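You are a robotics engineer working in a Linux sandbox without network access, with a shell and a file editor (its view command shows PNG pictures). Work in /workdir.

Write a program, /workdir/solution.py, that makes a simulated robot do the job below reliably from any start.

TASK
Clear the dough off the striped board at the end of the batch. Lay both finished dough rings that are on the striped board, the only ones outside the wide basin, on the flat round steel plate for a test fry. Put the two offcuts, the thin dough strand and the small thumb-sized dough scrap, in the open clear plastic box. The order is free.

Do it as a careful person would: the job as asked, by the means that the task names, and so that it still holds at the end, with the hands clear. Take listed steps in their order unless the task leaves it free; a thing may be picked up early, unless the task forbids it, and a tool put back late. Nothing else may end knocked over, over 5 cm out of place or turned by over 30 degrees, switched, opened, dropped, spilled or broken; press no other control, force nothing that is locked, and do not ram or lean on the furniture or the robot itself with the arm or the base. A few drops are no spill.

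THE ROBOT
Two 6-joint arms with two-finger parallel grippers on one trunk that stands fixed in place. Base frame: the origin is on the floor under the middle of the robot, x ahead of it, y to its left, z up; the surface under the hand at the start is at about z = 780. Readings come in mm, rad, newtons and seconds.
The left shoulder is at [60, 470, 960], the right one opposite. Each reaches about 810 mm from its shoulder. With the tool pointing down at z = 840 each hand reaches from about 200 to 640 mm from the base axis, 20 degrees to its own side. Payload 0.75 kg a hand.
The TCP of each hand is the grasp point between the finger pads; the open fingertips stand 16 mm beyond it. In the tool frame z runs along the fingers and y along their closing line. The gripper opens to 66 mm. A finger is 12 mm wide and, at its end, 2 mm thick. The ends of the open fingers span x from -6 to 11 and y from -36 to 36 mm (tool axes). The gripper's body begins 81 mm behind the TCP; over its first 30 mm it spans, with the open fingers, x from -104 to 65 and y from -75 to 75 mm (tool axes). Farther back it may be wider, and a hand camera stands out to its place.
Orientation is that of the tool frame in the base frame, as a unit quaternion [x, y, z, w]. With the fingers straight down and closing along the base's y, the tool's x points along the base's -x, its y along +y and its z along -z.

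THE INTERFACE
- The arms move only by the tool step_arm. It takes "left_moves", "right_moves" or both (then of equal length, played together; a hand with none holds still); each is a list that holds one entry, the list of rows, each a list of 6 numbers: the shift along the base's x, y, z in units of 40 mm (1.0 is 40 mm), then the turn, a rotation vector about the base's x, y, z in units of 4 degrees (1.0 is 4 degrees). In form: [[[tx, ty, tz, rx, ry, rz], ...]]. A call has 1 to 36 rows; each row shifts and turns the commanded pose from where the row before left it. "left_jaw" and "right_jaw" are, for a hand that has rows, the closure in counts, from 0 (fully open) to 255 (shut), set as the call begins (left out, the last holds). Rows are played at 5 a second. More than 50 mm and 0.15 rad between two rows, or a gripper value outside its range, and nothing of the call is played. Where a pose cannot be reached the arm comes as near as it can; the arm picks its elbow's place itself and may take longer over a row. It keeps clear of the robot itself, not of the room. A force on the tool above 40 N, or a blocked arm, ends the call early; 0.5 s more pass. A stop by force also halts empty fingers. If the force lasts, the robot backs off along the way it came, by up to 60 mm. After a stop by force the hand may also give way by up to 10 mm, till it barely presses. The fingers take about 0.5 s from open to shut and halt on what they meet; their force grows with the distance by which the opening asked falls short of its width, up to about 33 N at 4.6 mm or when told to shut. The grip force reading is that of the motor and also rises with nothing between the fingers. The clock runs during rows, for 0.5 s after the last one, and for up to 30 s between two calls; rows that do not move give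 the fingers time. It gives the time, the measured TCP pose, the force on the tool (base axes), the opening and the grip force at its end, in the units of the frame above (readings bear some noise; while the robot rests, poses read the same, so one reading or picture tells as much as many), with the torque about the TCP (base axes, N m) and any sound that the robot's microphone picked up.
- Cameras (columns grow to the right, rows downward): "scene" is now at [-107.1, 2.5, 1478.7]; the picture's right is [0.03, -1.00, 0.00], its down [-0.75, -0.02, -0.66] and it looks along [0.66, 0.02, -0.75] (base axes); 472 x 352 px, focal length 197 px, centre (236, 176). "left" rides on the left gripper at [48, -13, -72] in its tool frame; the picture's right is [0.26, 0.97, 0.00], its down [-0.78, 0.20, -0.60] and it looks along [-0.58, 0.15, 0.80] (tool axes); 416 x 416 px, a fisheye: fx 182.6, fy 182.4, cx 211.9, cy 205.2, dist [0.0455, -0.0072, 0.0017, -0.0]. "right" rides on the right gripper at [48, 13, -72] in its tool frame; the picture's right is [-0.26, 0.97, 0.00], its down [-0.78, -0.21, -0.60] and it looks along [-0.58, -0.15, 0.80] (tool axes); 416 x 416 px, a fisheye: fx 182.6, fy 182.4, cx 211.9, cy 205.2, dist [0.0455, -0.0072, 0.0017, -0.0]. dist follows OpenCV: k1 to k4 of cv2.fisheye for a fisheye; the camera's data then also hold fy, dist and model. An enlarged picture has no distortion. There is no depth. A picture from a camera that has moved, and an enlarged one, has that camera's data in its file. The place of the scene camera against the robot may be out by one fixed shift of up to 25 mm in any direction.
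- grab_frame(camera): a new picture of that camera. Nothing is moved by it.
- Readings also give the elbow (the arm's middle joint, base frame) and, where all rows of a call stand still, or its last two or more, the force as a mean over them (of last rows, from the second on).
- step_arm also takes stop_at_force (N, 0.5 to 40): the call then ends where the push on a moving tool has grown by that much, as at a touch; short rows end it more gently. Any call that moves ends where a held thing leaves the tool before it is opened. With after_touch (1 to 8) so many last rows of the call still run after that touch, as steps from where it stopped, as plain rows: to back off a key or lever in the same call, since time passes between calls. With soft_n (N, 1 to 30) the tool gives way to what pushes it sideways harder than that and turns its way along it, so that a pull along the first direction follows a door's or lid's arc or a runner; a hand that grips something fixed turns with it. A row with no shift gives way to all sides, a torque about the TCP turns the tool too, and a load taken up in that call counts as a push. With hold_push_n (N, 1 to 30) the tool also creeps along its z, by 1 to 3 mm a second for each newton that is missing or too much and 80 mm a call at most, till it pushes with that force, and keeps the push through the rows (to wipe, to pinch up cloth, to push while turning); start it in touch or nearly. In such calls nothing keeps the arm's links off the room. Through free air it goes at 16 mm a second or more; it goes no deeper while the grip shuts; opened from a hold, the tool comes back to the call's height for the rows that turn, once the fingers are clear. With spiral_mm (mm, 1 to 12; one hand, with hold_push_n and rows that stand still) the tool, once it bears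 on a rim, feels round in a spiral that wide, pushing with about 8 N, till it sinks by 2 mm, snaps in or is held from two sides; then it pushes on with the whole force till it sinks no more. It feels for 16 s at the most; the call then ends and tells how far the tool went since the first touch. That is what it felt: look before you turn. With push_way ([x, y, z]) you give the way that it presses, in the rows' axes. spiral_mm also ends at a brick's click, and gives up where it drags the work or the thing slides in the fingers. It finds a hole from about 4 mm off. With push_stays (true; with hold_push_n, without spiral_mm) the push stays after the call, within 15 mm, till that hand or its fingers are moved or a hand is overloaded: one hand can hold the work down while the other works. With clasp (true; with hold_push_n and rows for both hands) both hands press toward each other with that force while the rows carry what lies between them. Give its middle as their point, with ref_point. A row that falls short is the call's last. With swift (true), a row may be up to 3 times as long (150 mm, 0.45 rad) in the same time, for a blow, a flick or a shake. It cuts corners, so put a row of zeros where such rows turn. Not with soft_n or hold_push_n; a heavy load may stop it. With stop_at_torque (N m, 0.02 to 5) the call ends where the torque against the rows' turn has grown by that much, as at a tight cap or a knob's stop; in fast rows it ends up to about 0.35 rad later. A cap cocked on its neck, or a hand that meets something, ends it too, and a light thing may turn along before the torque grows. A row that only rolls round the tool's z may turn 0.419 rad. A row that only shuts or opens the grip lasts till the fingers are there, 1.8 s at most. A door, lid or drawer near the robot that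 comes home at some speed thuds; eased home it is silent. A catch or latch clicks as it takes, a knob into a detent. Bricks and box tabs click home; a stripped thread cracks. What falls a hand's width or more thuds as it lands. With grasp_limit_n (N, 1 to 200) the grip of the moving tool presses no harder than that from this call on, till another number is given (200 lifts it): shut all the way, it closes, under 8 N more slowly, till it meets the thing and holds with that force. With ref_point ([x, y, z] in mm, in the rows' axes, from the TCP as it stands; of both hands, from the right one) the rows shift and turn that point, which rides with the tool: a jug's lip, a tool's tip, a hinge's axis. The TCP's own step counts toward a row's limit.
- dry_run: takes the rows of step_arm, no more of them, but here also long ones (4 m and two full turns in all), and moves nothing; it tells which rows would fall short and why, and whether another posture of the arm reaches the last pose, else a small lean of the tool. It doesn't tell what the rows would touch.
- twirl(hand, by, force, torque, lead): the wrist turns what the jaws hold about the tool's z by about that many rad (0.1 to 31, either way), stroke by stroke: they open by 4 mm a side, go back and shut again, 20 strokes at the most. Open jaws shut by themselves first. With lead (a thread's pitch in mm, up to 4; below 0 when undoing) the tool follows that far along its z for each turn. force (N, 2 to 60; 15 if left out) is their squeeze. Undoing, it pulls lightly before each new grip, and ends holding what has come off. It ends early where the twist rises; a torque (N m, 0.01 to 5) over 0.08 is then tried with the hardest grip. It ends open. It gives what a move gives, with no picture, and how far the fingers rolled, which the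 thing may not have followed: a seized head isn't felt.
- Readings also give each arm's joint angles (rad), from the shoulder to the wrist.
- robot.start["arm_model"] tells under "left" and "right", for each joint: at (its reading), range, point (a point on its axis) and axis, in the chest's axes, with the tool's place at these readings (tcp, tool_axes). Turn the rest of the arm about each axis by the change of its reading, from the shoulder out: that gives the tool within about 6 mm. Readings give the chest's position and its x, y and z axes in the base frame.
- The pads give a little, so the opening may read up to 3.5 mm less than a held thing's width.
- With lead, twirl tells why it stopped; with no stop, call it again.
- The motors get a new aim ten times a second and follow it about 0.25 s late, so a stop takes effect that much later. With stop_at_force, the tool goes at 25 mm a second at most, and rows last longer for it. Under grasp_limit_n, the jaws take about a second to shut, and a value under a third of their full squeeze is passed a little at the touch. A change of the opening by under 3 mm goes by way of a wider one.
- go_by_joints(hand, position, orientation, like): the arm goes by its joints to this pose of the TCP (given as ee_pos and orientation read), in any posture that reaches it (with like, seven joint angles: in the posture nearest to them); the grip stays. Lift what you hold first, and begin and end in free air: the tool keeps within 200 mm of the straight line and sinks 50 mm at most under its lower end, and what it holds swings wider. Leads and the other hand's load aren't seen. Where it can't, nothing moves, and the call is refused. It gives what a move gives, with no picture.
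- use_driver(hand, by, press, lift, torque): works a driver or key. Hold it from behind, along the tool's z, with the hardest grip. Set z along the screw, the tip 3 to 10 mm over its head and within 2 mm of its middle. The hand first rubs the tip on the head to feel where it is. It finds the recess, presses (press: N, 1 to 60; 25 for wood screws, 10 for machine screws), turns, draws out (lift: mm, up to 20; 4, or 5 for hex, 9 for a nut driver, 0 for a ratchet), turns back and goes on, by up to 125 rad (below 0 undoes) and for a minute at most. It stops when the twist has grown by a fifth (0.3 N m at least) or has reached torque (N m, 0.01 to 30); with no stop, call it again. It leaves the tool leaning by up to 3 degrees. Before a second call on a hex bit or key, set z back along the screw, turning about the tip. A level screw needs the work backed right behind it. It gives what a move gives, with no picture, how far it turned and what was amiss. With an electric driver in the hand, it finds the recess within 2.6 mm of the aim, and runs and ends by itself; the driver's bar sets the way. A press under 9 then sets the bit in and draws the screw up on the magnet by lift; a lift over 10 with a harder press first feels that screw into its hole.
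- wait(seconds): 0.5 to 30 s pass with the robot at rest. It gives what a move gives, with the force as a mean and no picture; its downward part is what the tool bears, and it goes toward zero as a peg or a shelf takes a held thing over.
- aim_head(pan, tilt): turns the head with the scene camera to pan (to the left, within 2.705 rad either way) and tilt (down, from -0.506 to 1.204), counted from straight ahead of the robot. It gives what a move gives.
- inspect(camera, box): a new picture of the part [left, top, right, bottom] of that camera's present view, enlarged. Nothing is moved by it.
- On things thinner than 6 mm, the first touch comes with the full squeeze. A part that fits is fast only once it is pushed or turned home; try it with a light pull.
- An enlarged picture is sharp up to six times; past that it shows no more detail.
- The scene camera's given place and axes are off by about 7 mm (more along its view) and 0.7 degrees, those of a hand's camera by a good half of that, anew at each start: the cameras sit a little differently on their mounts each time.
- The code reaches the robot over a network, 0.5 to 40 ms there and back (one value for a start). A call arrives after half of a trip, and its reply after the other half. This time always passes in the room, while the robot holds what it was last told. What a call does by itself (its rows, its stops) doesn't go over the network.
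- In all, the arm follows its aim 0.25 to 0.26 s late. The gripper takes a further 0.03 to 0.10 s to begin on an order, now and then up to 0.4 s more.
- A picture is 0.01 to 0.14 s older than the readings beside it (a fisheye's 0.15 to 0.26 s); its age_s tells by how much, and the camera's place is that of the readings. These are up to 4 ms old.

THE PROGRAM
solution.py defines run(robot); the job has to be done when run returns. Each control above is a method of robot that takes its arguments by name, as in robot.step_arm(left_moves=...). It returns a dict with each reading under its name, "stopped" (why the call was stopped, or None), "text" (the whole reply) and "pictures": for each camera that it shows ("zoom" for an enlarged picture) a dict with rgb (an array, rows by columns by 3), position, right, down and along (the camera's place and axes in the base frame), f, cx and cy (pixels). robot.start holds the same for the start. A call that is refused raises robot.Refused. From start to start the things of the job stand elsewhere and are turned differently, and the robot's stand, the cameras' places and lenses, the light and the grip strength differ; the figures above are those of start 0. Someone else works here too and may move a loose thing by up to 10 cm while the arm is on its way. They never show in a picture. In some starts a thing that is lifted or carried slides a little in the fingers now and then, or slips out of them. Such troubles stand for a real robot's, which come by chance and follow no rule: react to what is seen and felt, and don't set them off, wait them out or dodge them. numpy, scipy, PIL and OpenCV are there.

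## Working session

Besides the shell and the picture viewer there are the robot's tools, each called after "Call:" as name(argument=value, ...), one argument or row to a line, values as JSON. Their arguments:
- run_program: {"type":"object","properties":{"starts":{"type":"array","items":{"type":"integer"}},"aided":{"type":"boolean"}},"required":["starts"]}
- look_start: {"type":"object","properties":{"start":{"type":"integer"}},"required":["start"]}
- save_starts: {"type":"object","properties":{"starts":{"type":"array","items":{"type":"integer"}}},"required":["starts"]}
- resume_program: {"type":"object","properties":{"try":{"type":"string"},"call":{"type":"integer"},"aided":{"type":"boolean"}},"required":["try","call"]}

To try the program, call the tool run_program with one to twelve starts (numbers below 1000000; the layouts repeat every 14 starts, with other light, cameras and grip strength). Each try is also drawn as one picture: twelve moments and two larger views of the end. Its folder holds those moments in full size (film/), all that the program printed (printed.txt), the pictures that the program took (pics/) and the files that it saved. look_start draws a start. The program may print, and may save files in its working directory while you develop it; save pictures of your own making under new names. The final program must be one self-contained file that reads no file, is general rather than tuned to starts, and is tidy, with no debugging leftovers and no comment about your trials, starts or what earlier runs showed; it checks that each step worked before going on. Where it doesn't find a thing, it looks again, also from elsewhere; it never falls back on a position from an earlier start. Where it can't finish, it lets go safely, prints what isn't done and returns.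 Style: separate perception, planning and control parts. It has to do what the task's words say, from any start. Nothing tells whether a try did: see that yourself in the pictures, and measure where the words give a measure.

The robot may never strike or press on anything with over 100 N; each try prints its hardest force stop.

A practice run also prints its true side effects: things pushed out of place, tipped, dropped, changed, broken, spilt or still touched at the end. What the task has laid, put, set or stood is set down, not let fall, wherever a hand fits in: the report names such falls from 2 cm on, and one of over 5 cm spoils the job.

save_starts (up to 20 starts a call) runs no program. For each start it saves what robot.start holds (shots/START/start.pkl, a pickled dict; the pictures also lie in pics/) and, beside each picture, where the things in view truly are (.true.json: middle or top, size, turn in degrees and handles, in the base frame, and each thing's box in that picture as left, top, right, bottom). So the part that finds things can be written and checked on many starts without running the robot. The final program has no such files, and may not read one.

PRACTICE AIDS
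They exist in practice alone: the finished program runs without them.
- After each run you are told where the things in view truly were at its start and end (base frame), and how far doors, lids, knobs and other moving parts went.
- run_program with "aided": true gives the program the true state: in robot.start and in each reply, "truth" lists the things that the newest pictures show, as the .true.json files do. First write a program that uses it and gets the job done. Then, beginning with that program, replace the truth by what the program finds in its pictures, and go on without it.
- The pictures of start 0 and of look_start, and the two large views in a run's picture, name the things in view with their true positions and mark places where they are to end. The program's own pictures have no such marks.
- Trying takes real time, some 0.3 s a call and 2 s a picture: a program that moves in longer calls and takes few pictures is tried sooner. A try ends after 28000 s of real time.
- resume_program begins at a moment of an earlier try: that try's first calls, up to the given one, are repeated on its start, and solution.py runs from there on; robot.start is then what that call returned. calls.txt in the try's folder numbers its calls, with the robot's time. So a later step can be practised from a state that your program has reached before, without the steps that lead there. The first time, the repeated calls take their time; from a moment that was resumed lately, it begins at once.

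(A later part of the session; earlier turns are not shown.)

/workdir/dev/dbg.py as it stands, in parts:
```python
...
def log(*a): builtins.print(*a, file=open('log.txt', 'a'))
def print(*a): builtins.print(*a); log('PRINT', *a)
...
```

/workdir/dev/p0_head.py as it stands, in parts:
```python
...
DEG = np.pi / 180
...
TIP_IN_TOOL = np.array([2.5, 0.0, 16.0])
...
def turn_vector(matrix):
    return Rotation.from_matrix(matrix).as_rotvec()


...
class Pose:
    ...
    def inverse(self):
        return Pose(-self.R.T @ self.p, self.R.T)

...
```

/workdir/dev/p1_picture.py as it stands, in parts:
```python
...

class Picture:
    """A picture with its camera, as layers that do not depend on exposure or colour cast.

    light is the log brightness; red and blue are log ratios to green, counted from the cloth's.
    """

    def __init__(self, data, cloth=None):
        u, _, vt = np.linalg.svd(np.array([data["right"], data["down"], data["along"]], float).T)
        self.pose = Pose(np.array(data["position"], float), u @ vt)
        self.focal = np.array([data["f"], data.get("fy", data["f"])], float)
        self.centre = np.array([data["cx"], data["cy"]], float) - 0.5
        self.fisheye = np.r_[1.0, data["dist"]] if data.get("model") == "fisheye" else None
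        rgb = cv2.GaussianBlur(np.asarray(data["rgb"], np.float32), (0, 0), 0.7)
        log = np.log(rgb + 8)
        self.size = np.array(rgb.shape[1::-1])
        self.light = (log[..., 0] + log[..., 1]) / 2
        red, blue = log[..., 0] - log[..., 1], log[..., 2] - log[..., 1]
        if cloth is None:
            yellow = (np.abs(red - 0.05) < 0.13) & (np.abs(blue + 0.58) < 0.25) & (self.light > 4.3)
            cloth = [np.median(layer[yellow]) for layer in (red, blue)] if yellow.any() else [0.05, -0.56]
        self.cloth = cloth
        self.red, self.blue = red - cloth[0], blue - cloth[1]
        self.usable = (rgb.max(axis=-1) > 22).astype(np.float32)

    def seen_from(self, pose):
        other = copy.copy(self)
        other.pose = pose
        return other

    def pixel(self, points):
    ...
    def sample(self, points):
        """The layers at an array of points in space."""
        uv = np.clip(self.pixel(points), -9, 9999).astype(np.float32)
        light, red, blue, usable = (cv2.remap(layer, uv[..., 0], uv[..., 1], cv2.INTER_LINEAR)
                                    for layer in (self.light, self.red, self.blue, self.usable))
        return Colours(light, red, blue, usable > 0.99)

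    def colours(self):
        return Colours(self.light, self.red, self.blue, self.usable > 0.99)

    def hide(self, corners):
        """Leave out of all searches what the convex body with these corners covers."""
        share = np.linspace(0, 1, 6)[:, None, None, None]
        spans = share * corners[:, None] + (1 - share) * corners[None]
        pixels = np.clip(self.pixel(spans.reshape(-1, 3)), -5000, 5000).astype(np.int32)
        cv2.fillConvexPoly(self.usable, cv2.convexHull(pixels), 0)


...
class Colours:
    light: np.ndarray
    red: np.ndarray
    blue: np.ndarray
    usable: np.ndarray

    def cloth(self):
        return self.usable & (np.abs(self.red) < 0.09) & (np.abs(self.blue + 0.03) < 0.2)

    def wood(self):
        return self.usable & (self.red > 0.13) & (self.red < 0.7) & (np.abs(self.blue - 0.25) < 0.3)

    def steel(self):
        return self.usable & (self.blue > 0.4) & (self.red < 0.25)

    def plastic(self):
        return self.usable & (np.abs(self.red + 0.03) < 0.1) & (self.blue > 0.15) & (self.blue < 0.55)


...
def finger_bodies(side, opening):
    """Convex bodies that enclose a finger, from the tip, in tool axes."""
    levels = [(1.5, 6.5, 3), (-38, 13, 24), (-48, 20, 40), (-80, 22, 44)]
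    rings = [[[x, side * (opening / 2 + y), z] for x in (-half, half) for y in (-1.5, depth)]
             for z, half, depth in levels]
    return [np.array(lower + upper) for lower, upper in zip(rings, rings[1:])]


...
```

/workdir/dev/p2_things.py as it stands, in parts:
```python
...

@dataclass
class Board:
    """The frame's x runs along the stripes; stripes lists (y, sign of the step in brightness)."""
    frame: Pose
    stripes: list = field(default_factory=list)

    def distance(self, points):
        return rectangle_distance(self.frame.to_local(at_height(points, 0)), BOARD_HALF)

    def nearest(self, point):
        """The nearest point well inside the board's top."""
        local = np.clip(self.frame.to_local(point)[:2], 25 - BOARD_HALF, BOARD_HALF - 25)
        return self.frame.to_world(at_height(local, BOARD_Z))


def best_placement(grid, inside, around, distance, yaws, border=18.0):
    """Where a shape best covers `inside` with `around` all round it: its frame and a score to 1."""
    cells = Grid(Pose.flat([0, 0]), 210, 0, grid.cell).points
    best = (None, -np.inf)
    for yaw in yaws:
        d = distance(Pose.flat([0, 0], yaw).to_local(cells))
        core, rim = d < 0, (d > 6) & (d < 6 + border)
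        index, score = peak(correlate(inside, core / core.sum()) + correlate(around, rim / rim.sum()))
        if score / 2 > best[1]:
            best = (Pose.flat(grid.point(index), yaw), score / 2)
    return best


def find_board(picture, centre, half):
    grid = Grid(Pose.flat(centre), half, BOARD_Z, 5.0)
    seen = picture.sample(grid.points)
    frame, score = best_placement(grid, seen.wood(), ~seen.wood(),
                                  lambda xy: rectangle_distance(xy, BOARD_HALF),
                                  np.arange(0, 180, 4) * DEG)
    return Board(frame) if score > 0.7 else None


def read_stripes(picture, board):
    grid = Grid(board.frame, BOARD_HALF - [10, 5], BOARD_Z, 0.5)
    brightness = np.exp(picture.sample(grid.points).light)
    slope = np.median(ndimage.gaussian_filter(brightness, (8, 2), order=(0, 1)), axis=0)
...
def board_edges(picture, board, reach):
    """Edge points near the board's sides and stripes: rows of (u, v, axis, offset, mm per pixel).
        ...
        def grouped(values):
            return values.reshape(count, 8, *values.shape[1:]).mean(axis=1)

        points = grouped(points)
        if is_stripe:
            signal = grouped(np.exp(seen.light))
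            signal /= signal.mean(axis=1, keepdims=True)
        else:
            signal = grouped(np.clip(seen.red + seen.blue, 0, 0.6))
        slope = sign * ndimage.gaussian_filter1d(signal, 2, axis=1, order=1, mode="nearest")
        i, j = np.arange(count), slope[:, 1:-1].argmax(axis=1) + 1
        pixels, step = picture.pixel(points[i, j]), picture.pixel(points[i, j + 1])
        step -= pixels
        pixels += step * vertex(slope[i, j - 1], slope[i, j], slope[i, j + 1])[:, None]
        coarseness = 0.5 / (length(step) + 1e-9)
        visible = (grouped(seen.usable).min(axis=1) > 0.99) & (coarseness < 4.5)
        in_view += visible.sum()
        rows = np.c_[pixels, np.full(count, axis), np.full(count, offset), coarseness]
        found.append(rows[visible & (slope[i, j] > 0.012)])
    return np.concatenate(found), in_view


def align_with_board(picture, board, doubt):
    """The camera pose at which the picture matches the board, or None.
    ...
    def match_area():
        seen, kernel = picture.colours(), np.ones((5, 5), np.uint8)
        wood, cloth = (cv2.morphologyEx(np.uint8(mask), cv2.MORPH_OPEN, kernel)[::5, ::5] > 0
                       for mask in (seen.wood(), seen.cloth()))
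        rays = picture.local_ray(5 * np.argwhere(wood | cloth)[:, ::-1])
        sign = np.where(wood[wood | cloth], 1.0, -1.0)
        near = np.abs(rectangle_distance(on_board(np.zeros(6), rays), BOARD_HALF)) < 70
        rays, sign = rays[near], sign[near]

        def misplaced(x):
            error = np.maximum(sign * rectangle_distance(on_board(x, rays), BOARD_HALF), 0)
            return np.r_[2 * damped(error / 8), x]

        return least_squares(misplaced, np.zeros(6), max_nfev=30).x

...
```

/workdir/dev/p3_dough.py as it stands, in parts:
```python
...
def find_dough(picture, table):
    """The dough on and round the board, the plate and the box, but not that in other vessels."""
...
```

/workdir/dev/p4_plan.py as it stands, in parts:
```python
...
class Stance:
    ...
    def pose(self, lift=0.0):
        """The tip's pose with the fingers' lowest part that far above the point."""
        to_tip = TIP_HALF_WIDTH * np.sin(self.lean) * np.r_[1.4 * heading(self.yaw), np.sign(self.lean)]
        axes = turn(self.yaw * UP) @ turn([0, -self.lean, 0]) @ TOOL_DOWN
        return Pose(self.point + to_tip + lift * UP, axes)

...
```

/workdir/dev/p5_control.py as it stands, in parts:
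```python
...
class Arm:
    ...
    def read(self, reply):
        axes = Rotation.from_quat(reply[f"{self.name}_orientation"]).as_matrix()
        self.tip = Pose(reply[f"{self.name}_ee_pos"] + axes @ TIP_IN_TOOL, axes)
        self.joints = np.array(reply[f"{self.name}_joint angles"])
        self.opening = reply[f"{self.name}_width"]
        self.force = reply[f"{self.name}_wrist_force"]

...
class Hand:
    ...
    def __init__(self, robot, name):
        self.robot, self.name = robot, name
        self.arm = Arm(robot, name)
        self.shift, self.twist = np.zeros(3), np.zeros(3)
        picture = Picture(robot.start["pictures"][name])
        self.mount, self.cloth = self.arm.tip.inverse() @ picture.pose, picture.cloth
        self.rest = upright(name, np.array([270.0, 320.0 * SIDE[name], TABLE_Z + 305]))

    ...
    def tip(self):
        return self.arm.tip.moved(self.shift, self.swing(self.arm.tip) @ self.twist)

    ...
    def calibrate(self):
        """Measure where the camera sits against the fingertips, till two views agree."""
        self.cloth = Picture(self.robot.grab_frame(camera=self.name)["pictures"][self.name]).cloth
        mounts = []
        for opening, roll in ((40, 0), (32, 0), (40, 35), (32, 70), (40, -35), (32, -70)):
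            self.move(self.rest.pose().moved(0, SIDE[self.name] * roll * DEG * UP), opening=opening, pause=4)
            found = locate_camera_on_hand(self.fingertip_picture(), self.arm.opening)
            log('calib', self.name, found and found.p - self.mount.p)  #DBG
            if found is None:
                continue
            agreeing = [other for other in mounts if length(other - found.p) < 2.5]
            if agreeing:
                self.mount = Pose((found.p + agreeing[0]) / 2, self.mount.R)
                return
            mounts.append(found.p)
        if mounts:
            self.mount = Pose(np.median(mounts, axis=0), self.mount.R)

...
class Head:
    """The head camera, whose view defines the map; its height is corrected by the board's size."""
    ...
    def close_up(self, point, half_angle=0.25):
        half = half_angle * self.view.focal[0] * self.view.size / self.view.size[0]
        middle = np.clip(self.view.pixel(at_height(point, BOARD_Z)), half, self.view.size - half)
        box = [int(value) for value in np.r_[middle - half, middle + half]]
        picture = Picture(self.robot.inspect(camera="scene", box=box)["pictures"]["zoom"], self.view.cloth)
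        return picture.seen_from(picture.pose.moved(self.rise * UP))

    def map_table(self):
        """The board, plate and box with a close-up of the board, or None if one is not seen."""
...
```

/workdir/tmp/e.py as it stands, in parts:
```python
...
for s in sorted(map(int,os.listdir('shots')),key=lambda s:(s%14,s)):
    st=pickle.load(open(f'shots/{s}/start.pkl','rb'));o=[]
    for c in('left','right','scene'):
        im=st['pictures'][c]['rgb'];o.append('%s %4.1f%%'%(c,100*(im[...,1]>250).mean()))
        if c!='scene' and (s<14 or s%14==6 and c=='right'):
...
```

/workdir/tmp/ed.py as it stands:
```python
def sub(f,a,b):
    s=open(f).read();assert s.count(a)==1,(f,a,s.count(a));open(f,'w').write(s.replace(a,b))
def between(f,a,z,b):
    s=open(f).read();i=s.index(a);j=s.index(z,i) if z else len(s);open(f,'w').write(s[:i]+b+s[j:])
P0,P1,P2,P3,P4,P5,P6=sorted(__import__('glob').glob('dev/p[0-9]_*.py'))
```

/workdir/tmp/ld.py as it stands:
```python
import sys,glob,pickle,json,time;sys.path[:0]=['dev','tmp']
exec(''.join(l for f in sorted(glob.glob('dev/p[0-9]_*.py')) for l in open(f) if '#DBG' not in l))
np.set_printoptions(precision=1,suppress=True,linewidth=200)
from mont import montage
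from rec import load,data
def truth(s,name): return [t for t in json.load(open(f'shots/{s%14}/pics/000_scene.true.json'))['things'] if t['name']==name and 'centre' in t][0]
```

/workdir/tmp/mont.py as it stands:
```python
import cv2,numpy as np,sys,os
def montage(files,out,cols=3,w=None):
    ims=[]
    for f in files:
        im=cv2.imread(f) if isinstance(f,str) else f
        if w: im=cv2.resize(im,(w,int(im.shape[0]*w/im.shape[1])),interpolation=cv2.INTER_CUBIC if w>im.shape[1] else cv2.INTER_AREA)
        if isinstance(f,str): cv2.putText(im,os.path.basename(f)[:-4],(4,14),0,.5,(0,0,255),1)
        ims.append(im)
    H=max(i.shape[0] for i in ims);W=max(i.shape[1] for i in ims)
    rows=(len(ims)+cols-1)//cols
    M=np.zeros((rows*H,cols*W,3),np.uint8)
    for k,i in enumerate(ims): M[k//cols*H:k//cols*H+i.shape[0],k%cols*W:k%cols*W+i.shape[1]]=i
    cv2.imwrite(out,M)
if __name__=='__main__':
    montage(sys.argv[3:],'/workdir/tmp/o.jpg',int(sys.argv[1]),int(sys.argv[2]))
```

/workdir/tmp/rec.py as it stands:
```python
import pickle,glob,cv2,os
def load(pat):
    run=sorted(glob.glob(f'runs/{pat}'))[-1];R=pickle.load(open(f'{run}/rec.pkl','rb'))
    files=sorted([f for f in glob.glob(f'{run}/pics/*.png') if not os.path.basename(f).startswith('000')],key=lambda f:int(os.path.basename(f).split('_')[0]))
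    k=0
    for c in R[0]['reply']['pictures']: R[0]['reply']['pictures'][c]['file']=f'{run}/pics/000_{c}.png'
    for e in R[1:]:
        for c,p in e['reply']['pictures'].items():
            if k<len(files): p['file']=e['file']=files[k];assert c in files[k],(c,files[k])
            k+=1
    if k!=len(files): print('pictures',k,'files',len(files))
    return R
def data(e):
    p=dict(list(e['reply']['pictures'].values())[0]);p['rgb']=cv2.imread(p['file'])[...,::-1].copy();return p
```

```bash
cd /workdir && grep -v '  mv' runs/014_start6/log.txt | sed -n '100,150p' | cut -c1-260; ls runs/014_start6/pics | grep right
```

```text
held area 1.75
  pic 92 ['zoom'] left
TRUTH left dough ring [360.0, 196.0, 786.0] top 788.0 sides [18.8 15.4 14.4 18. ] z [784. 788. 788. 788.] tip [373.5 183.4 864. ]
  pic 93 ['left'] 
  pic 96 ['scene'] 
  pic 97 ['zoom'] 
TABLE [496.7 -74.1] [344.  195.2] [ 270.7 -208.2] 97 rise -16.1
  pic 98 ['zoom'] 
  pic 99 ['zoom'] 
VIEWS [[('strand', 'board', 615, 1, [501, -105]), ('scrap', 'board', 739, 1, [455, -184])], [('ring', 'plate', 253, 1, [367, 180]), ('ring', 'plate', 292, 1, [315, 202])], [], [('ring', 'plate', 170, 1, [316, 204]), ('ring', 'plate', 267, 1, [366, 181])]] {'st
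===== strand right [498.3 -97.8 796. ] yaw 0 lean 2 w 6.2
  pic 101 ['right'] 
locate failed
  pic 103 ['right'] 
locate failed
PRINT Looking again: the right hand does not see the board where it was.
  pic 106 ['scene'] 
  pic 107 ['zoom'] 
TABLE [496.6 -74.1] [344.1 195. ] [ 270.9 -208.4] 97 rise -16.1
  pic 108 ['zoom'] 
  pic 109 ['zoom'] 
VIEWS [[('strand', 'board', 608, 1, [501, -104]), ('scrap', 'board', 734, 1, [455, -184])], [('ring', 'plate', 254, 1, [366, 179]), ('ring', 'plate', 290, 1, [316, 202])], [], []] {'strand': 1, 'scrap': 1}
===== strand right [501.8 -98.3 796. ] yaw -10 lean 3 w 6.5
  pic 111 ['right'] 
locate failed
  pic 113 ['right'] 
locate failed
PRINT Looking again: the right hand does not see the board where it was.
  pic 115 ['scene'] 
  pic 116 ['zoom'] 
TABLE [496.7 -74.1] [344.  195.1] [ 270.8 -208.5] 97 rise -16.1
  pic 117 ['zoom'] 
  pic 118 ['zoom'] 
VIEWS [[('strand', 'board', 613, 1, [501, -105]), ('scrap', 'board', 741, 1, [455, -184])], [('ring', 'plate', 255, 1, [366, 179]), ('ring', 'plate', 294, 1, [316, 202])], [], []] {'strand': 1, 'scrap': 1}
===== strand right [498.4 -97.9 796. ] yaw 0 lean 2 w 6.1
  pic 120 ['right'] 
locate failed
  pic 122 ['right'] 
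locate failed
PRINT Looking again: the right hand does not see the board where it was.
  pic 124 ['scene'] 
  pic 125 ['zoom'] 
TABLE [496.7 -74.1] [344.  195.4] [ 270.8 -208.3] 97 rise -16.1
  pic 126 ['zoom'] 
  pic 127 ['zoom'] 
VIEWS [[('strand', 'board', 612, 1, [501, -105]), ('scrap', 'board', 740, 1, [455, -184])], [('ring', 'plate', 256, 1, [366, 179]), ('ring', 'plate', 292, 1, [315, 202])], [], []] {'strand': 1, 'scrap': 1}
===== strand right [498.3 -97.8 796. ] yaw 0 lean 2 w 6.1
  pic 129 ['right'] 
locate failed
  pic 131 ['right'] 
locate failed
000_right.json
000_right.png
010_right.json
010_right.png
115_right.json
115_right.png
117_right.json
117_right.png
127_right.json
127_right.png
129_right.json
129_right.png
137_right.json
137_right.png
140_right.json
140_right.png
147_right.json
147_right.png
150_right.json
150_right.png
157_right.json
157_right.png
160_right.json
160_right.png
```

```bash
cd /workdir && cat > tmp/t.py <<'E'
exec(open('tmp/ld.py').read())
R=load('014_start6')
ims=[]
for i in (9,101,103,19):
    d=data(R[i]); ims.append(d['rgb'][...,::-1].copy())
    print(i,Picture(d).cloth)
montage(ims,'tmp/o.jpg',2,620)
d=data(R[101])['rgb']
for v in range(20,400,30): print([tuple(int(x) for x in cv2.blur(d,(5,5))[v,u]) for u in range(40,400,45)])
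E
python tmp/t.py
```

```text
9 [np.float32(0.002395153), np.float32(-0.43276954)]
101 [np.float32(0.002641201), np.float32(-0.42302704)]
103 [np.float32(0.005973816), np.float32(-0.4248066)]
19 [np.float32(0.064153194), np.float32(-0.6032462)]
[(0, 0, 0), (1, 0, 0), (254, 254, 252), (255, 255, 238), (255, 254, 251), (255, 254, 248), (255, 252, 242), (0, 0, 0)]
[(0, 1, 0), (254, 254, 252), (255, 255, 252), (227, 182, 159), (254, 254, 254), (254, 254, 253), (255, 255, 236), (253, 243, 218)]
[(251, 251, 228), (255, 255, 255), (255, 255, 212), (255, 216, 166), (255, 255, 213), (254, 254, 229), (254, 254, 235), (255, 254, 237)]
[(255, 255, 255), (254, 254, 254), (255, 254, 128), (252, 217, 164), (254, 193, 144), (255, 255, 218), (254, 255, 245), (254, 254, 249)]
[(254, 255, 251), (255, 255, 255), (251, 204, 162), (255, 255, 206), (197, 171, 129), (255, 254, 247), (255, 255, 255), (253, 246, 230)]
[(255, 254, 254), (255, 255, 222), (255, 255, 233), (254, 247, 194), (223, 149, 117), (117, 105, 78), (255, 255, 254), (252, 205, 160)]
[(255, 255, 255), (255, 255, 252), (254, 254, 179), (107, 98, 76), (247, 233, 171), (68, 67, 49), (112, 103, 79), (103, 99, 81)]
[(255, 255, 243), (255, 255, 251), (112, 110, 81), (101, 97, 75), (189, 190, 109), (255, 254, 228), (81, 83, 67), (136, 141, 141)]
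[(132, 180, 183), (93, 93, 86), (79, 78, 60), (96, 96, 79), (255, 254, 250), (255, 254, 214), (38, 46, 41), (192, 193, 195)]
[(253, 255, 254), (87, 88, 82), (239, 244, 243), (160, 163, 161), (235, 249, 248), (254, 255, 254), (39, 46, 39), (85, 91, 84)]
[(113, 177, 173), (64, 67, 57), (62, 68, 61), (217, 220, 195), (254, 254, 254), (239, 254, 253), (79, 96, 86), (60, 73, 64)]
[(1, 1, 1), (57, 60, 49), (57, 62, 54), (171, 255, 255), (173, 255, 255), (172, 254, 254), (149, 230, 229), (54, 67, 61)]
[(1, 1, 0), (11, 13, 10), (46, 45, 28), (179, 255, 255), (178, 254, 254), (178, 254, 255), (64, 62, 44), (1, 0, 0)]
```

View /workdir/tmp/o.jpg

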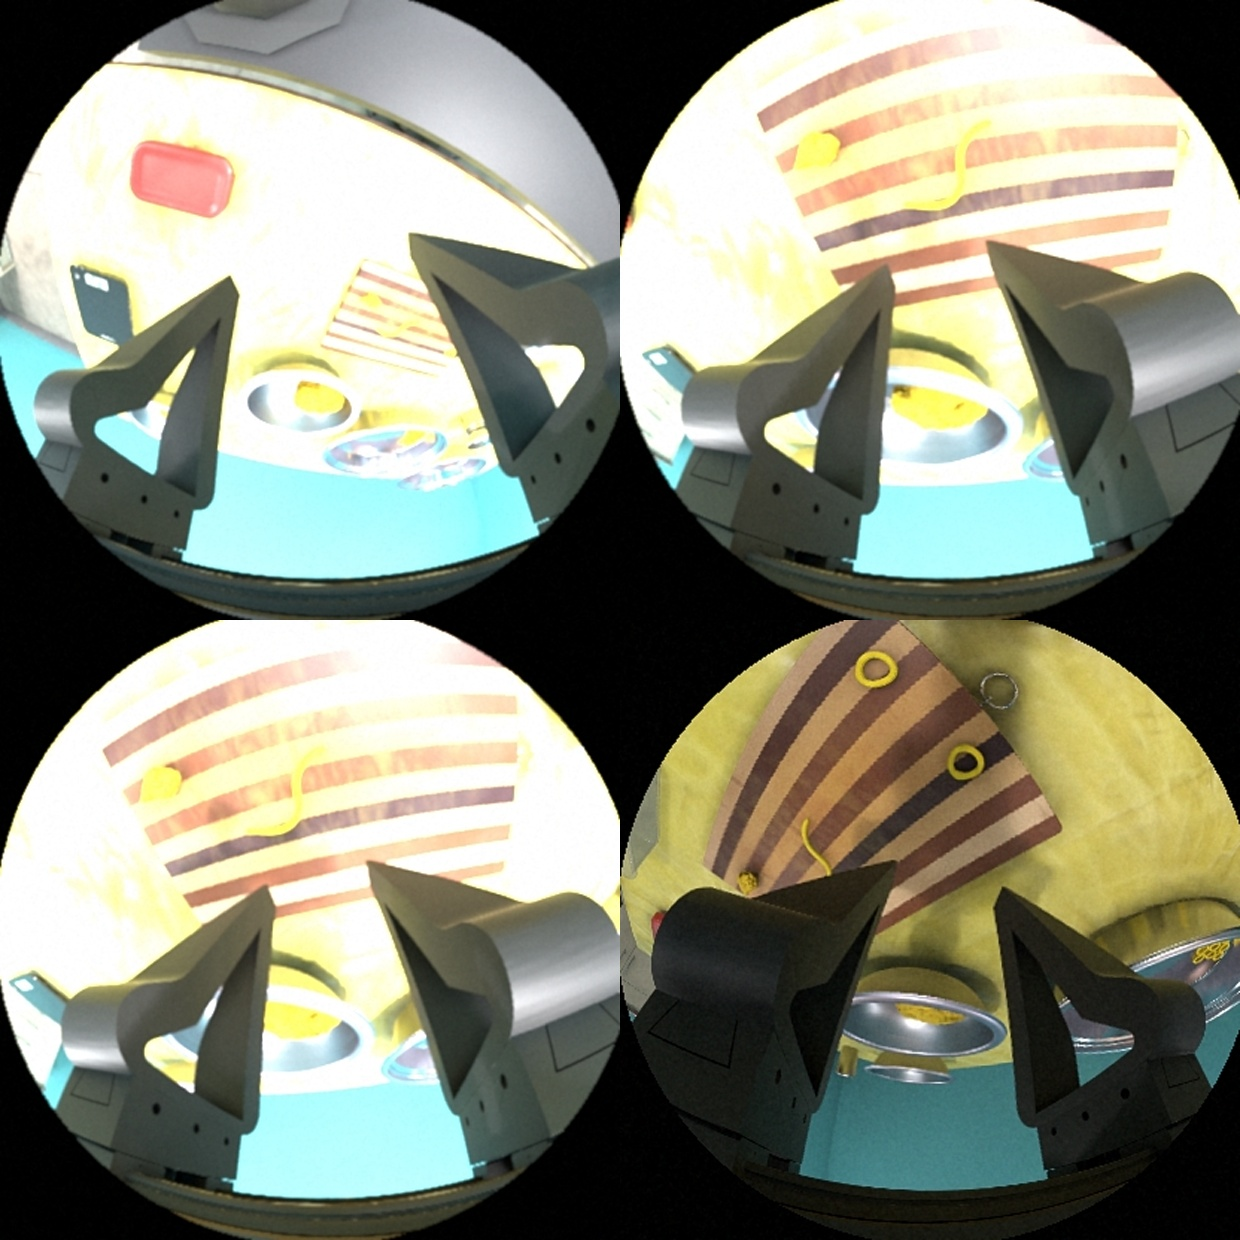

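Call:
save_starts(
  starts=[200,201,202,203,204,205,206,207,208,209,210,211,212,213,214,215,216,217,218,219],
)

```text
shots/200: start.pkl, pics/000_scene.true.json, pics/000_right.true.json, pics/000_left.true.json
shots/201: start.pkl, pics/000_scene.true.json, pics/000_right.true.json, pics/000_left.true.json
shots/202: start.pkl, pics/000_scene.true.json, pics/000_right.true.json, pics/000_left.true.json
shots/203: start.pkl, pics/000_scene.true.json, pics/000_right.true.json, pics/000_left.true.json
shots/204: start.pkl, pics/000_scene.true.json, pics/000_right.true.json, pics/000_left.true.json
shots/205: start.pkl, pics/000_scene.true.json, pics/000_right.true.json, pics/000_left.true.json
shots/206: start.pkl, pics/000_scene.true.json, pics/000_right.true.json, pics/000_left.true.json
shots/207: start.pkl, pics/000_scene.true.json, pics/000_right.true.json, pics/000_left.true.json
shots/208: start.pkl, pics/000_scene.true.json, pics/000_right.true.json, pics/000_left.true.json
shots/209: start.pkl, pics/000_scene.true.json, pics/000_right.true.json, pics/000_left.true.json
shots/210: start.pkl, pics/000_scene.true.json, pics/000_right.true.json, pics/000_left.true.json
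shots/211: start.pkl, pics/000_scene.true.json, pics/000_right.true.json, pics/000_left.true.json
shots/212: start.pkl, pics/000_scene.true.json, pics/000_right.true.json, pics/000_left.true.json
shots/213: start.pkl, pics/000_scene.true.json, pics/000_right.true.json, pics/000_left.true.json
shots/214: start.pkl, pics/000_scene.true.json, pics/000_right.true.json, pics/000_left.true.json
shots/215: start.pkl, pics/000_scene.true.json, pics/000_right.true.json, pics/000_left.true.json
shots/216: start.pkl, pics/000_scene.true.json, pics/000_right.true.json, pics/000_left.true.json
shots/217: start.pkl, pics/000_scene.true.json, pics/000_right.true.json, pics/000_left.true.json
shots/218: start.pkl, pics/000_scene.true.json, pics/000_right.true.json, pics/000_left.true.json
shots/219: start.pkl, pics/000_scene.true.json, pics/000_right.true.json, pics/000_left.true.json
```

Call:
save_starts(
  starts=[220,221,222,223,224,225,226,227,228,229,230,231,232,233,234,235,236,237,238,239],
)

```text
shots/220: start.pkl, pics/000_scene.true.json, pics/000_right.true.json, pics/000_left.true.json
shots/221: start.pkl, pics/000_scene.true.json, pics/000_right.true.json, pics/000_left.true.json
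shots/222: start.pkl, pics/000_scene.true.json, pics/000_right.true.json, pics/000_left.true.json
shots/223: start.pkl, pics/000_scene.true.json, pics/000_right.true.json, pics/000_left.true.json
shots/224: start.pkl, pics/000_scene.true.json, pics/000_right.true.json, pics/000_left.true.json
shots/225: start.pkl, pics/000_scene.true.json, pics/000_right.true.json, pics/000_left.true.json
shots/226: start.pkl, pics/000_scene.true.json, pics/000_right.true.json, pics/000_left.true.json
shots/227: start.pkl, pics/000_scene.true.json, pics/000_right.true.json, pics/000_left.true.json
shots/228: start.pkl, pics/000_scene.true.json, pics/000_right.true.json, pics/000_left.true.json
shots/229: start.pkl, pics/000_scene.true.json, pics/000_right.true.json, pics/000_left.true.json
shots/230: start.pkl, pics/000_scene.true.json, pics/000_right.true.json, pics/000_left.true.json
shots/231: start.pkl, pics/000_scene.true.json, pics/000_right.true.json, pics/000_left.true.json
shots/232: start.pkl, pics/000_scene.true.json, pics/000_right.true.json, pics/000_left.true.json
shots/233: start.pkl, pics/000_scene.true.json, pics/000_right.true.json, pics/000_left.true.json
shots/234: start.pkl, pics/000_scene.true.json, pics/000_right.true.json, pics/000_left.true.json
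shots/235: start.pkl, pics/000_scene.true.json, pics/000_right.true.json, pics/000_left.true.json
shots/236: start.pkl, pics/000_scene.true.json, pics/000_right.true.json, pics/000_left.true.json
shots/237: start.pkl, pics/000_scene.true.json, pics/000_right.true.json, pics/000_left.true.json
shots/238: start.pkl, pics/000_scene.true.json, pics/000_right.true.json, pics/000_left.true.json
shots/239: start.pkl, pics/000_scene.true.json, pics/000_right.true.json, pics/000_left.true.json
```

Call:
save_starts(
  starts=[240,241,242,243,244,245,246,247,248,249,250,251,252,253,254,255,256,257,258,259],
)

```text
shots/240: start.pkl, pics/000_scene.true.json, pics/000_right.true.json, pics/000_left.true.json
shots/241: start.pkl, pics/000_scene.true.json, pics/000_right.true.json, pics/000_left.true.json
shots/242: start.pkl, pics/000_scene.true.json, pics/000_right.true.json, pics/000_left.true.json
shots/243: start.pkl, pics/000_scene.true.json, pics/000_right.true.json, pics/000_left.true.json
shots/244: start.pkl, pics/000_scene.true.json, pics/000_right.true.json, pics/000_left.true.json
shots/245: start.pkl, pics/000_scene.true.json, pics/000_right.true.json, pics/000_left.true.json
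shots/246: start.pkl, pics/000_scene.true.json, pics/000_right.true.json, pics/000_left.true.json
shots/247: start.pkl, pics/000_scene.true.json, pics/000_right.true.json, pics/000_left.true.json
shots/248: start.pkl, pics/000_scene.true.json, pics/000_right.true.json, pics/000_left.true.json
shots/249: start.pkl, pics/000_scene.true.json, pics/000_right.true.json, pics/000_left.true.json
shots/250: start.pkl, pics/000_scene.true.json, pics/000_right.true.json, pics/000_left.true.json
shots/251: start.pkl, pics/000_scene.true.json, pics/000_right.true.json, pics/000_left.true.json
shots/252: start.pkl, pics/000_scene.true.json, pics/000_right.true.json, pics/000_left.true.json
shots/253: start.pkl, pics/000_scene.true.json, pics/000_right.true.json, pics/000_left.true.json
shots/254: start.pkl, pics/000_scene.true.json, pics/000_right.true.json, pics/000_left.true.json
shots/255: start.pkl, pics/000_scene.true.json, pics/000_right.true.json, pics/000_left.true.json
shots/256: start.pkl, pics/000_scene.true.json, pics/000_right.true.json, pics/000_left.true.json
shots/257: start.pkl, pics/000_scene.true.json, pics/000_right.true.json, pics/000_left.true.json
shots/258: start.pkl, pics/000_scene.true.json, pics/000_right.true.json, pics/000_left.true.json
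shots/259: start.pkl, pics/000_scene.true.json, pics/000_right.true.json, pics/000_left.true.json
```

Call:
save_starts(
  starts=[260,261,262,263,264,265,266,267,268,269,270,271,272,273,274,275,276,277,278,279],
)

```text
shots/260: start.pkl, pics/000_scene.true.json, pics/000_right.true.json, pics/000_left.true.json
shots/261: start.pkl, pics/000_scene.true.json, pics/000_right.true.json, pics/000_left.true.json
shots/262: start.pkl, pics/000_scene.true.json, pics/000_right.true.json, pics/000_left.true.json
shots/263: start.pkl, pics/000_scene.true.json, pics/000_right.true.json, pics/000_left.true.json
shots/264: start.pkl, pics/000_scene.true.json, pics/000_right.true.json, pics/000_left.true.json
shots/265: start.pkl, pics/000_scene.true.json, pics/000_right.true.json, pics/000_left.true.json
shots/266: start.pkl, pics/000_scene.true.json, pics/000_right.true.json, pics/000_left.true.json
shots/267: start.pkl, pics/000_scene.true.json, pics/000_right.true.json, pics/000_left.true.json
shots/268: start.pkl, pics/000_scene.true.json, pics/000_right.true.json, pics/000_left.true.json
shots/269: start.pkl, pics/000_scene.true.json, pics/000_right.true.json, pics/000_left.true.json
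shots/270: start.pkl, pics/000_scene.true.json, pics/000_right.true.json, pics/000_left.true.json
shots/271: start.pkl, pics/000_scene.true.json, pics/000_right.true.json, pics/000_left.true.json
shots/272: start.pkl, pics/000_scene.true.json, pics/000_right.true.json, pics/000_left.true.json
shots/273: start.pkl, pics/000_scene.true.json, pics/000_right.true.json, pics/000_left.true.json
shots/274: start.pkl, pics/000_scene.true.json, pics/000_right.true.json, pics/000_left.true.json
shots/275: start.pkl, pics/000_scene.true.json, pics/000_right.true.json, pics/000_left.true.json
shots/276: start.pkl, pics/000_scene.true.json, pics/000_right.true.json, pics/000_left.true.json
shots/277: start.pkl, pics/000_scene.true.json, pics/000_right.true.json, pics/000_left.true.json
shots/278: start.pkl, pics/000_scene.true.json, pics/000_right.true.json, pics/000_left.true.json
shots/279: start.pkl, pics/000_scene.true.json, pics/000_right.true.json, pics/000_left.true.json
```

```bash
cd /workdir && cat > tmp/t.py <<'E'
exec(open('tmp/ld.py').read())
import os
S=sorted(int(s) for s in os.listdir('shots'))
rows={c:[] for c in ('scene','left','right')}
for s in S:
    st=pickle.load(open(f'shots/{s}/start.pkl','rb'))
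    for c in rows:
        d=st['pictures'][c];rgb=d['rgb']
        rows[c].append((round(100*(rgb[...,:2].min(-1)>=250).mean(),1),int(np.percentile(rgb[...,1],85)),s,np.round(Picture(d).cloth,2).tolist()))
ims=[]
for c in rows:
    a=sorted(rows[c],reverse=True)
    print(c,'clip',[(x[0],x[2]) for x in a[:14]])
    b=sorted(rows[c],key=lambda x:x[1])
    print(c,'dark',[(x[1],x[2]) for x in b[:8]])
    cl=np.array([x[3] for x in a]);print(' cloth',cl.min(0)*100,cl.max(0)*100)
    for x in a[:3]+b[:1]:
        im=cv2.imread(f'shots/{x[2]}/pics/000_{c}.png');cv2.putText(im,str(x[2]),(4,28),0,1,(0,0,255),2);ims.append(im)
montage(ims,'tmp/o.jpg',4,380)
E
python tmp/t.py
```

```text
scene clip [(np.float64(4.5), 10), (np.float64(3.8), 244), (np.float64(2.7), 22), (np.float64(2.5), 19), (np.float64(2.3), 204), (np.float64(2.2), 209), (np.float64(1.7), 7), (np.float64(1.6), 234), (np.float64(1.6), 266), (np.float64(1.3), 228), (np.float64(1.3), 232), (np.float64(1.2), 224), (np.float64(1.1), 257), (np.float64(1.0), 253)]
scene dark [(129, 218), (130, 34), (133, 14), (133, 20), (133, 267), (140, 225), (141, 222), (142, 201)]
 cloth [ -1. -68.] [ 13. -49.]
left clip [(np.float64(15.9), 257), (np.float64(11.0), 19), (np.float64(10.5), 223), (np.float64(6.7), 2), (np.float64(5.9), 268), (np.float64(4.2), 217), (np.float64(3.8), 10), (np.float64(3.7), 201), (np.float64(3.2), 21), (np.float64(2.4), 27), (np.float64(1.9), 220), (np.float64(1.8), 261), (np.float64(1.8), 25), (np.float64(1.6), 0)]
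left dark [(134, 266), (140, 259), (143, 273), (146, 216), (147, 276), (148, 26), (150, 240), (152, 231)]
 cloth [ -0. -66.] [ 17. -45.]
right clip [(np.float64(31.6), 6), (np.float64(13.8), 221), (np.float64(13.2), 19), (np.float64(12.0), 243), (np.float64(9.3), 257), (np.float64(8.6), 237), (np.float64(8.0), 277), (np.float64(7.6), 261), (np.float64(6.6), 207), (np.float64(6.1), 271), (np.float64(6.0), 255), (np.float64(5.9), 232), (np.float64(5.9), 216), (np.float64(5.7), 18)]
right dark [(144, 267), (145, 233), (145, 236), (148, 4), (148, 24), (149, 273), (150, 3), (153, 222)]
 cloth [ -0. -66.] [ 14. -44.]
```

View /workdir/tmp/o.jpg

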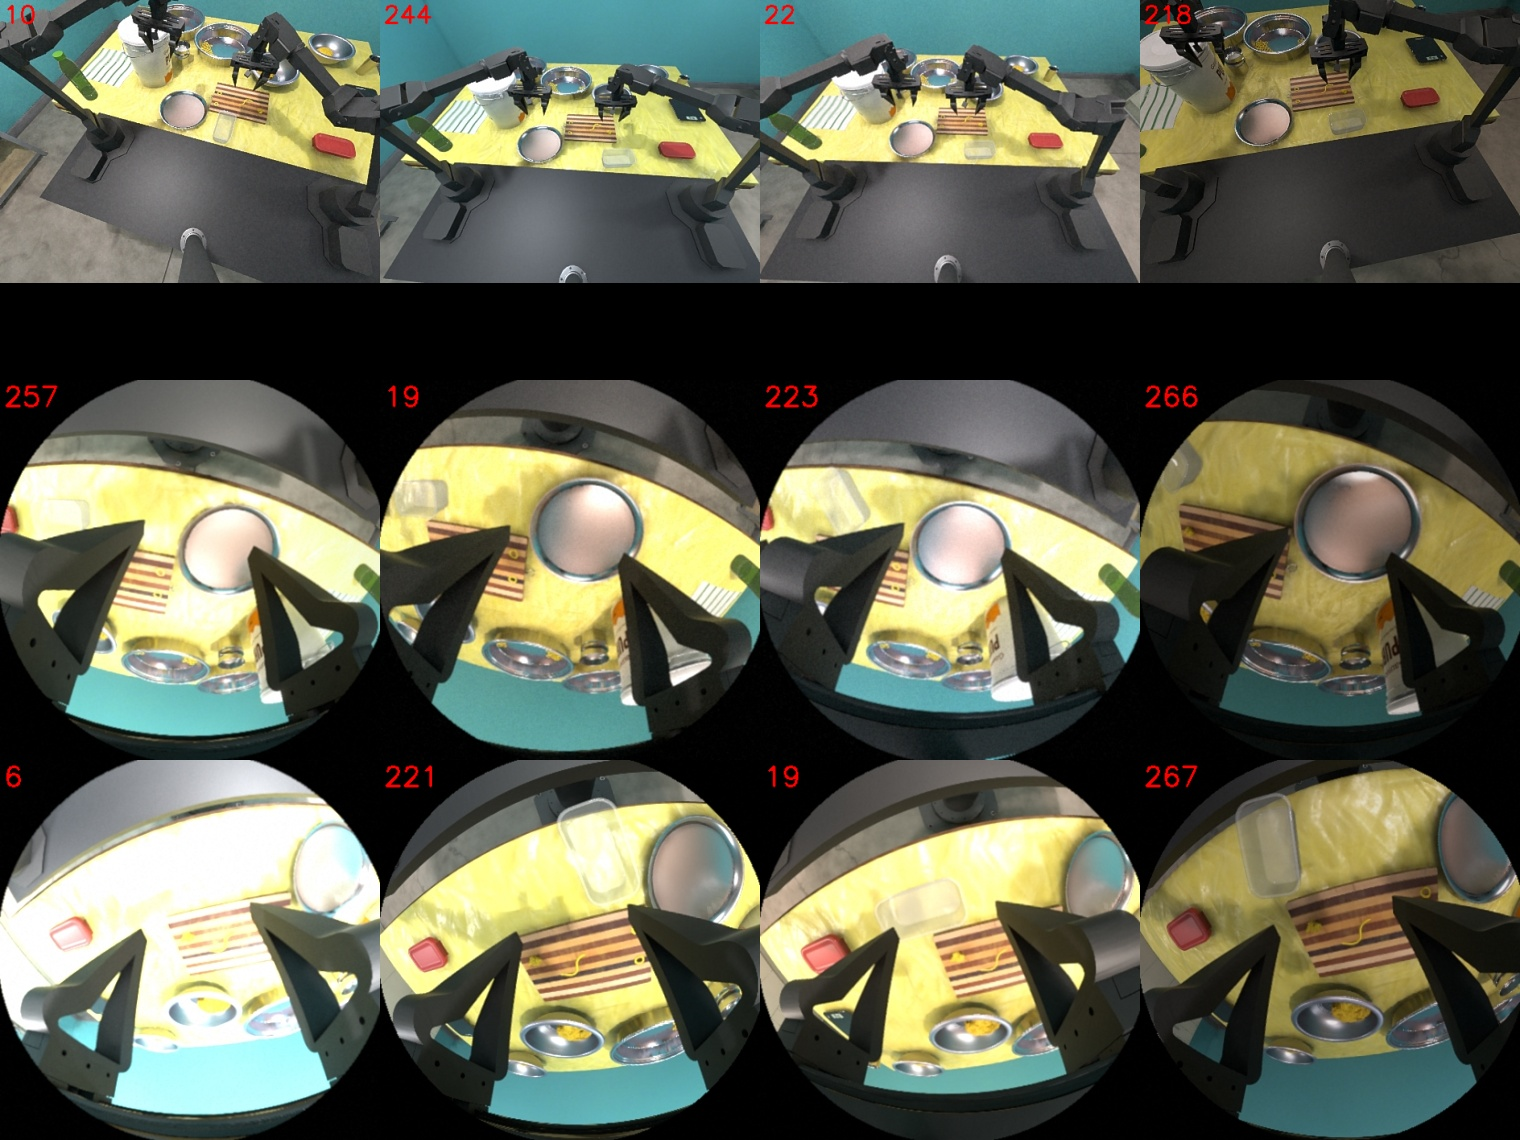

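```bash
cd /workdir && cat > tmp/e.py <<'E'
exec(open('tmp/ed.py').read())
sub(P1,'''    light is the log brightness; red and blue are log ratios to green, counted from the cloth's.
''','''    light is the log brightness; red and blue are log ratios to green, counted from the cloth's.
    glare marks overexposed pixels, which look paler than they are.
''')
sub(P1,'''        red, blue = log[..., 0] - log[..., 1], log[..., 2] - log[..., 1]
''','''        self.glare = np.float32(rgb[..., 1] > 248)
        red, blue = log[..., 0] - log[..., 1], log[..., 2] - log[..., 1]
''')
sub(P1,'''        light, red, blue, usable = (cv2.remap(layer, uv[..., 0], uv[..., 1], cv2.INTER_LINEAR)
                                    for layer in (self.light, self.red, self.blue, self.usable))
        return Colours(light, red, blue, usable > 0.99)
''','''        light, red, blue, usable, glare = (
            cv2.remap(layer, uv[..., 0], uv[..., 1], cv2.INTER_LINEAR)
            for layer in (self.light, self.red, self.blue, self.usable, self.glare))
        return Colours(light, red, blue, usable > 0.99, glare > 0.5)
''')
sub(P1,"self.usable > 0.99)\n\n    def hide","self.usable > 0.99, self.glare > 0.5)\n\n    def hide")
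sub(P1,"    usable: np.ndarray\n","    usable: np.ndarray\n    glare: np.ndarray\n")
sub(P2,"signal = grouped(np.clip(seen.red + seen.blue, 0, 0.6))","signal = grouped(np.clip(seen.red + seen.blue, 0, 0.6) * ~seen.glare)")
sub(P2,"        visible = (grouped(seen.usable).min(axis=1) > 0.99) & (coarseness < 4.5)\n",
"        visible = (grouped(seen.usable).min(axis=1) > 0.99) & (coarseness < 4.5)\n        visible &= grouped(seen.glare).min(axis=1) < 0.5\n")
E
python tmp/e.py; cat > tmp/t.py <<'E'
exec(open('tmp/ld.py').read())
R=load('014_start6')
class Fake:
    start=R[0]['reply']
    def __init__(s,ids): s.ids=list(ids)
    def grab_frame(s,camera): return {'pictures':{camera:data(R[s.ids.pop(0)])}}
    def inspect(s,camera,box): return {'pictures':{'zoom':data(R[s.ids.pop(0)])}}
h=Head(Fake([14,15,96,97]));h.map_table();table,_=h.map_table()
ims=[]
cl=Picture(data(R[9])).cloth
for i in (101,103,111):
    d=data(R[i]);p=Picture(d,cl)
    e=R[i-1]['reply'];A=Rotation.from_quat(e['right_orientation']).as_matrix();tip=Pose(e['right_ee_pos']+A@TIP_IN_TOOL,A)
    q=p.seen_from(tip.inverse()@p.pose)
    for side in (-1,1):
        for b in finger_bodies(side,e['right_width']): q.hide(b)
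    cam=align_with_board(p,table.board,np.array([15,15,10,4*DEG,4*DEG,4*DEG]))
    print(i,cam and (cam.p-p.pose.p,turn_vector(cam.R@p.pose.R.T)/DEG))
    if cam: p.pose=cam
    im=cv2.resize(d['rgb'][...,::-1],None,fx=2,fy=2)
    ed,n=board_edges(p,table.board,3);print(len(ed),n)
    for u,v in ed[:,:2]: cv2.circle(im,(int(2*u+1),int(2*v+1)),2,(255,0,0),-1)
    for pc in find_dough(p,table):
        print(pc.kind,pc.support,len(pc.points),pc.centre)
        for u,v in p.pixel(pc.points): im[int(2*v+1),int(2*u+1)]=(0,0,0)
    ims.append(im[:500])
montage(ims,'tmp/o.jpg',2)
E
python tmp/t.py
```

```text
101 None
22 198
103 None
17 187
111 None
14 178
```

View /workdir/tmp/o.jpg

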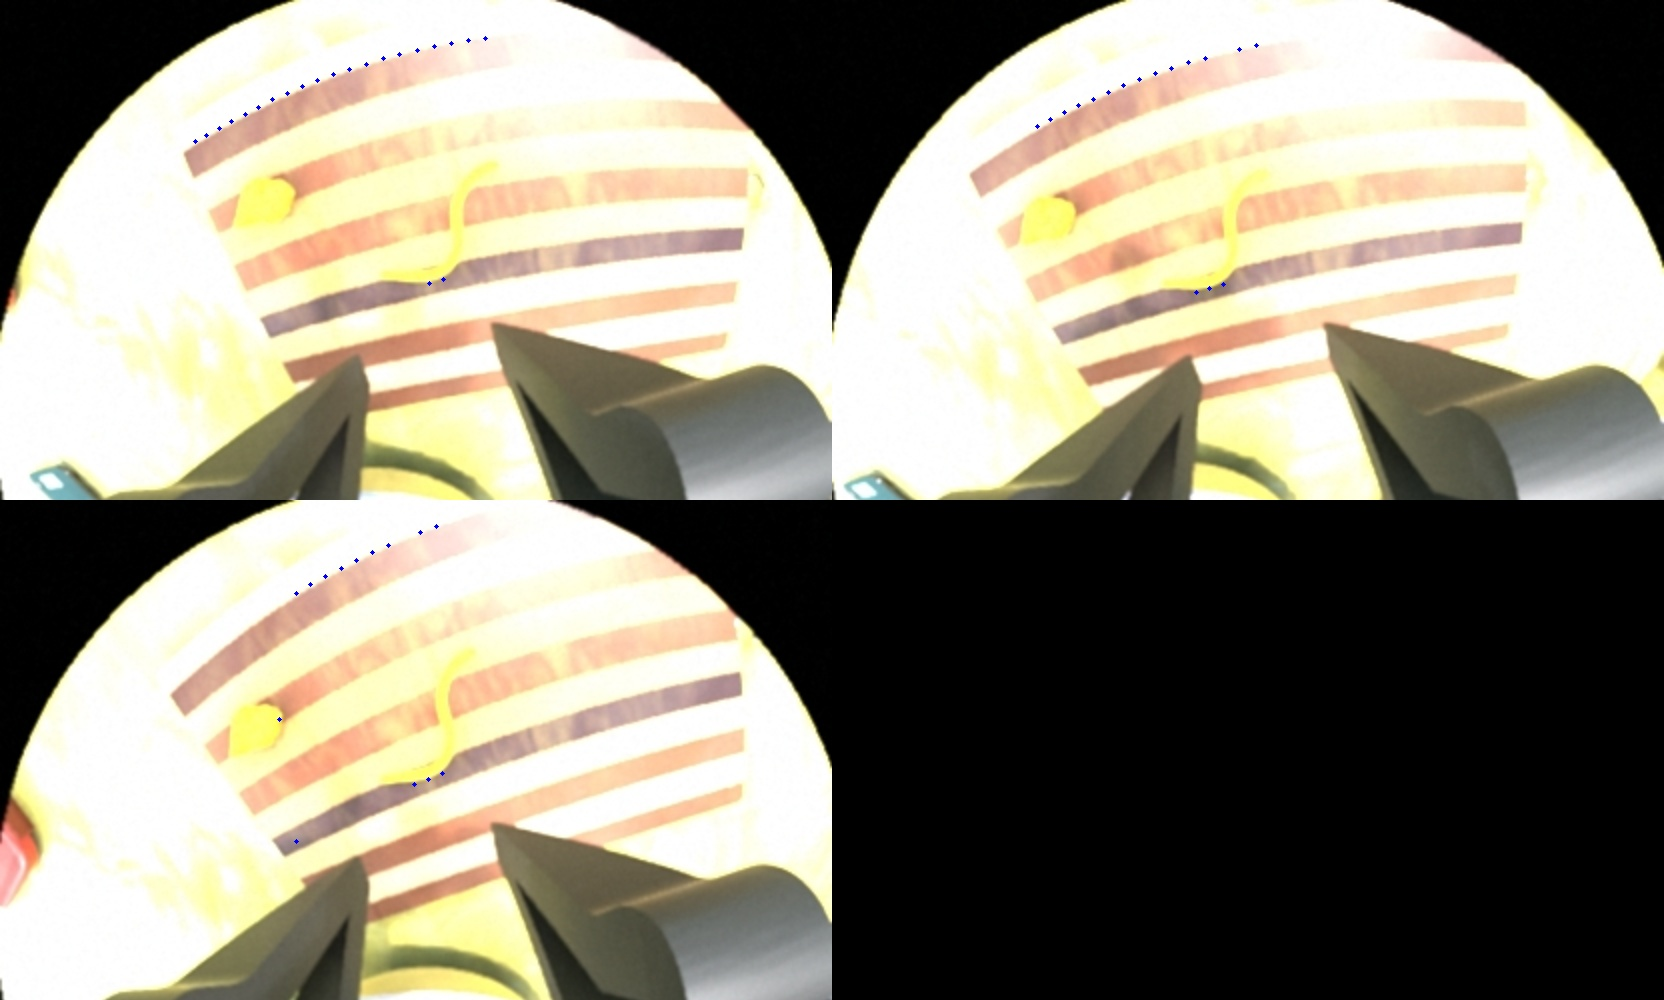

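```bash
cd /workdir && cat > tmp/e.py <<'E'
exec(open('tmp/ed.py').read())
between(P1,'class Picture:','    def seen_from','''@dataclass
class Tint:
    """How a camera shows the yellow cloth: its log ratios to green, and its log overexposure."""
    red: float = 0.05
    blue: float = -0.56
    excess: float = 0.0

    @staticmethod
    def measure(light, red, blue, glare):
        usual = Tint()
        cloth = (np.abs(red - usual.red) < 0.13) & (np.abs(blue - usual.blue) < 0.25)
        cloth &= (light > 4.3) & ~glare
        if not cloth.any():
            return usual
        own_blue = np.median(blue[cloth])
        excess = np.median((light + blue)[cloth | glare]) - own_blue - np.log(263)
        return Tint(np.median(red[cloth]), own_blue, max(excess, 0.0))


class Picture:
    """A picture with its camera, as layers that do not depend on exposure or colour cast.

    light is the log brightness; red and blue are log ratios to green, counted from the cloth's.
    glare marks overexposed pixels, which are brighter and yellower than they read.
    """

    def __init__(self, data, tint=None):
        u, _, vt = np.linalg.svd(np.array([data["right"], data["down"], data["along"]], float).T)
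        self.pose = Pose(np.array(data["position"], float), u @ vt)
        self.focal = np.array([data["f"], data.get("fy", data["f"])], float)
        self.centre = np.array([data["cx"], data["cy"]], float) - 0.5
        self.fisheye = np.r_[1.0, data["dist"]] if data.get("model") == "fisheye" else None
        rgb = cv2.GaussianBlur(np.asarray(data["rgb"], np.float32), (0, 0), 0.7)
        self.size = np.array(rgb.shape[1::-1])
        r, g, b = np.moveaxis(np.log(rgb + 8), -1, 0)
        glare = rgb[..., 1] > 248
        self.tint = tint or Tint.measure((r + g) / 2, r - g, b - g, glare)
        lost = 0.6 * self.tint.excess * glare
        self.light = np.float32((r + g) / 2 + lost)
        self.red = np.float32(r - g - self.tint.red)
        self.blue = np.float32(b - g - self.tint.blue - lost)
        self.usable, self.glare = np.float32(rgb.max(axis=-1) > 22), np.float32(glare)

''')
sub(P2,'''        wood, cloth = (cv2.morphologyEx(np.uint8(mask), cv2.MORPH_OPEN, kernel)[::5, ::5] > 0
                       for mask in (seen.wood(), seen.cloth()))
''','''        wood, cloth = (cv2.morphologyEx(np.uint8(mask), cv2.MORPH_OPEN, kernel)[::5, ::5] > 0
                       for mask in (seen.wood(), seen.cloth() | seen.glare))
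        cloth &= ~ndimage.binary_closing(wood, np.ones((7, 7)))
''')
s=open(P5).read().replace('self.cloth','self.tint').replace('picture.cloth','picture.tint').replace(']).cloth',']).tint').replace('view.cloth','view.tint');open(P5,'w').write(s)
E
python tmp/e.py; sed -i 's/\.cloth$/.tint;print(cl)/' tmp/t.py; python tmp/t.py
```

```text
Tint(red=np.float32(0.019149065), blue=np.float32(-0.39601517), excess=np.float64(0.3583431373168642))
101 None
28 198
strand board 513 [489.2 -83.5 798. ]
scrap board 703 [ 444.7 -165.8  804.5]
scrap cloth 756 [ 689.8 -134.8  788.5]
103 None
21 187
strand board 498 [488.7 -84.1 798. ]
scrap board 672 [ 444.8 -165.8  804.5]
scrap cloth 1527 [ 690.5 -140.1  788.5]
111 None
18 178
strand board 535 [489.7 -83.  798. ]
scrap board 692 [ 445.6 -165.2  804.5]
scrap cloth 558 [ 699.3 -126.4  788.5]
```

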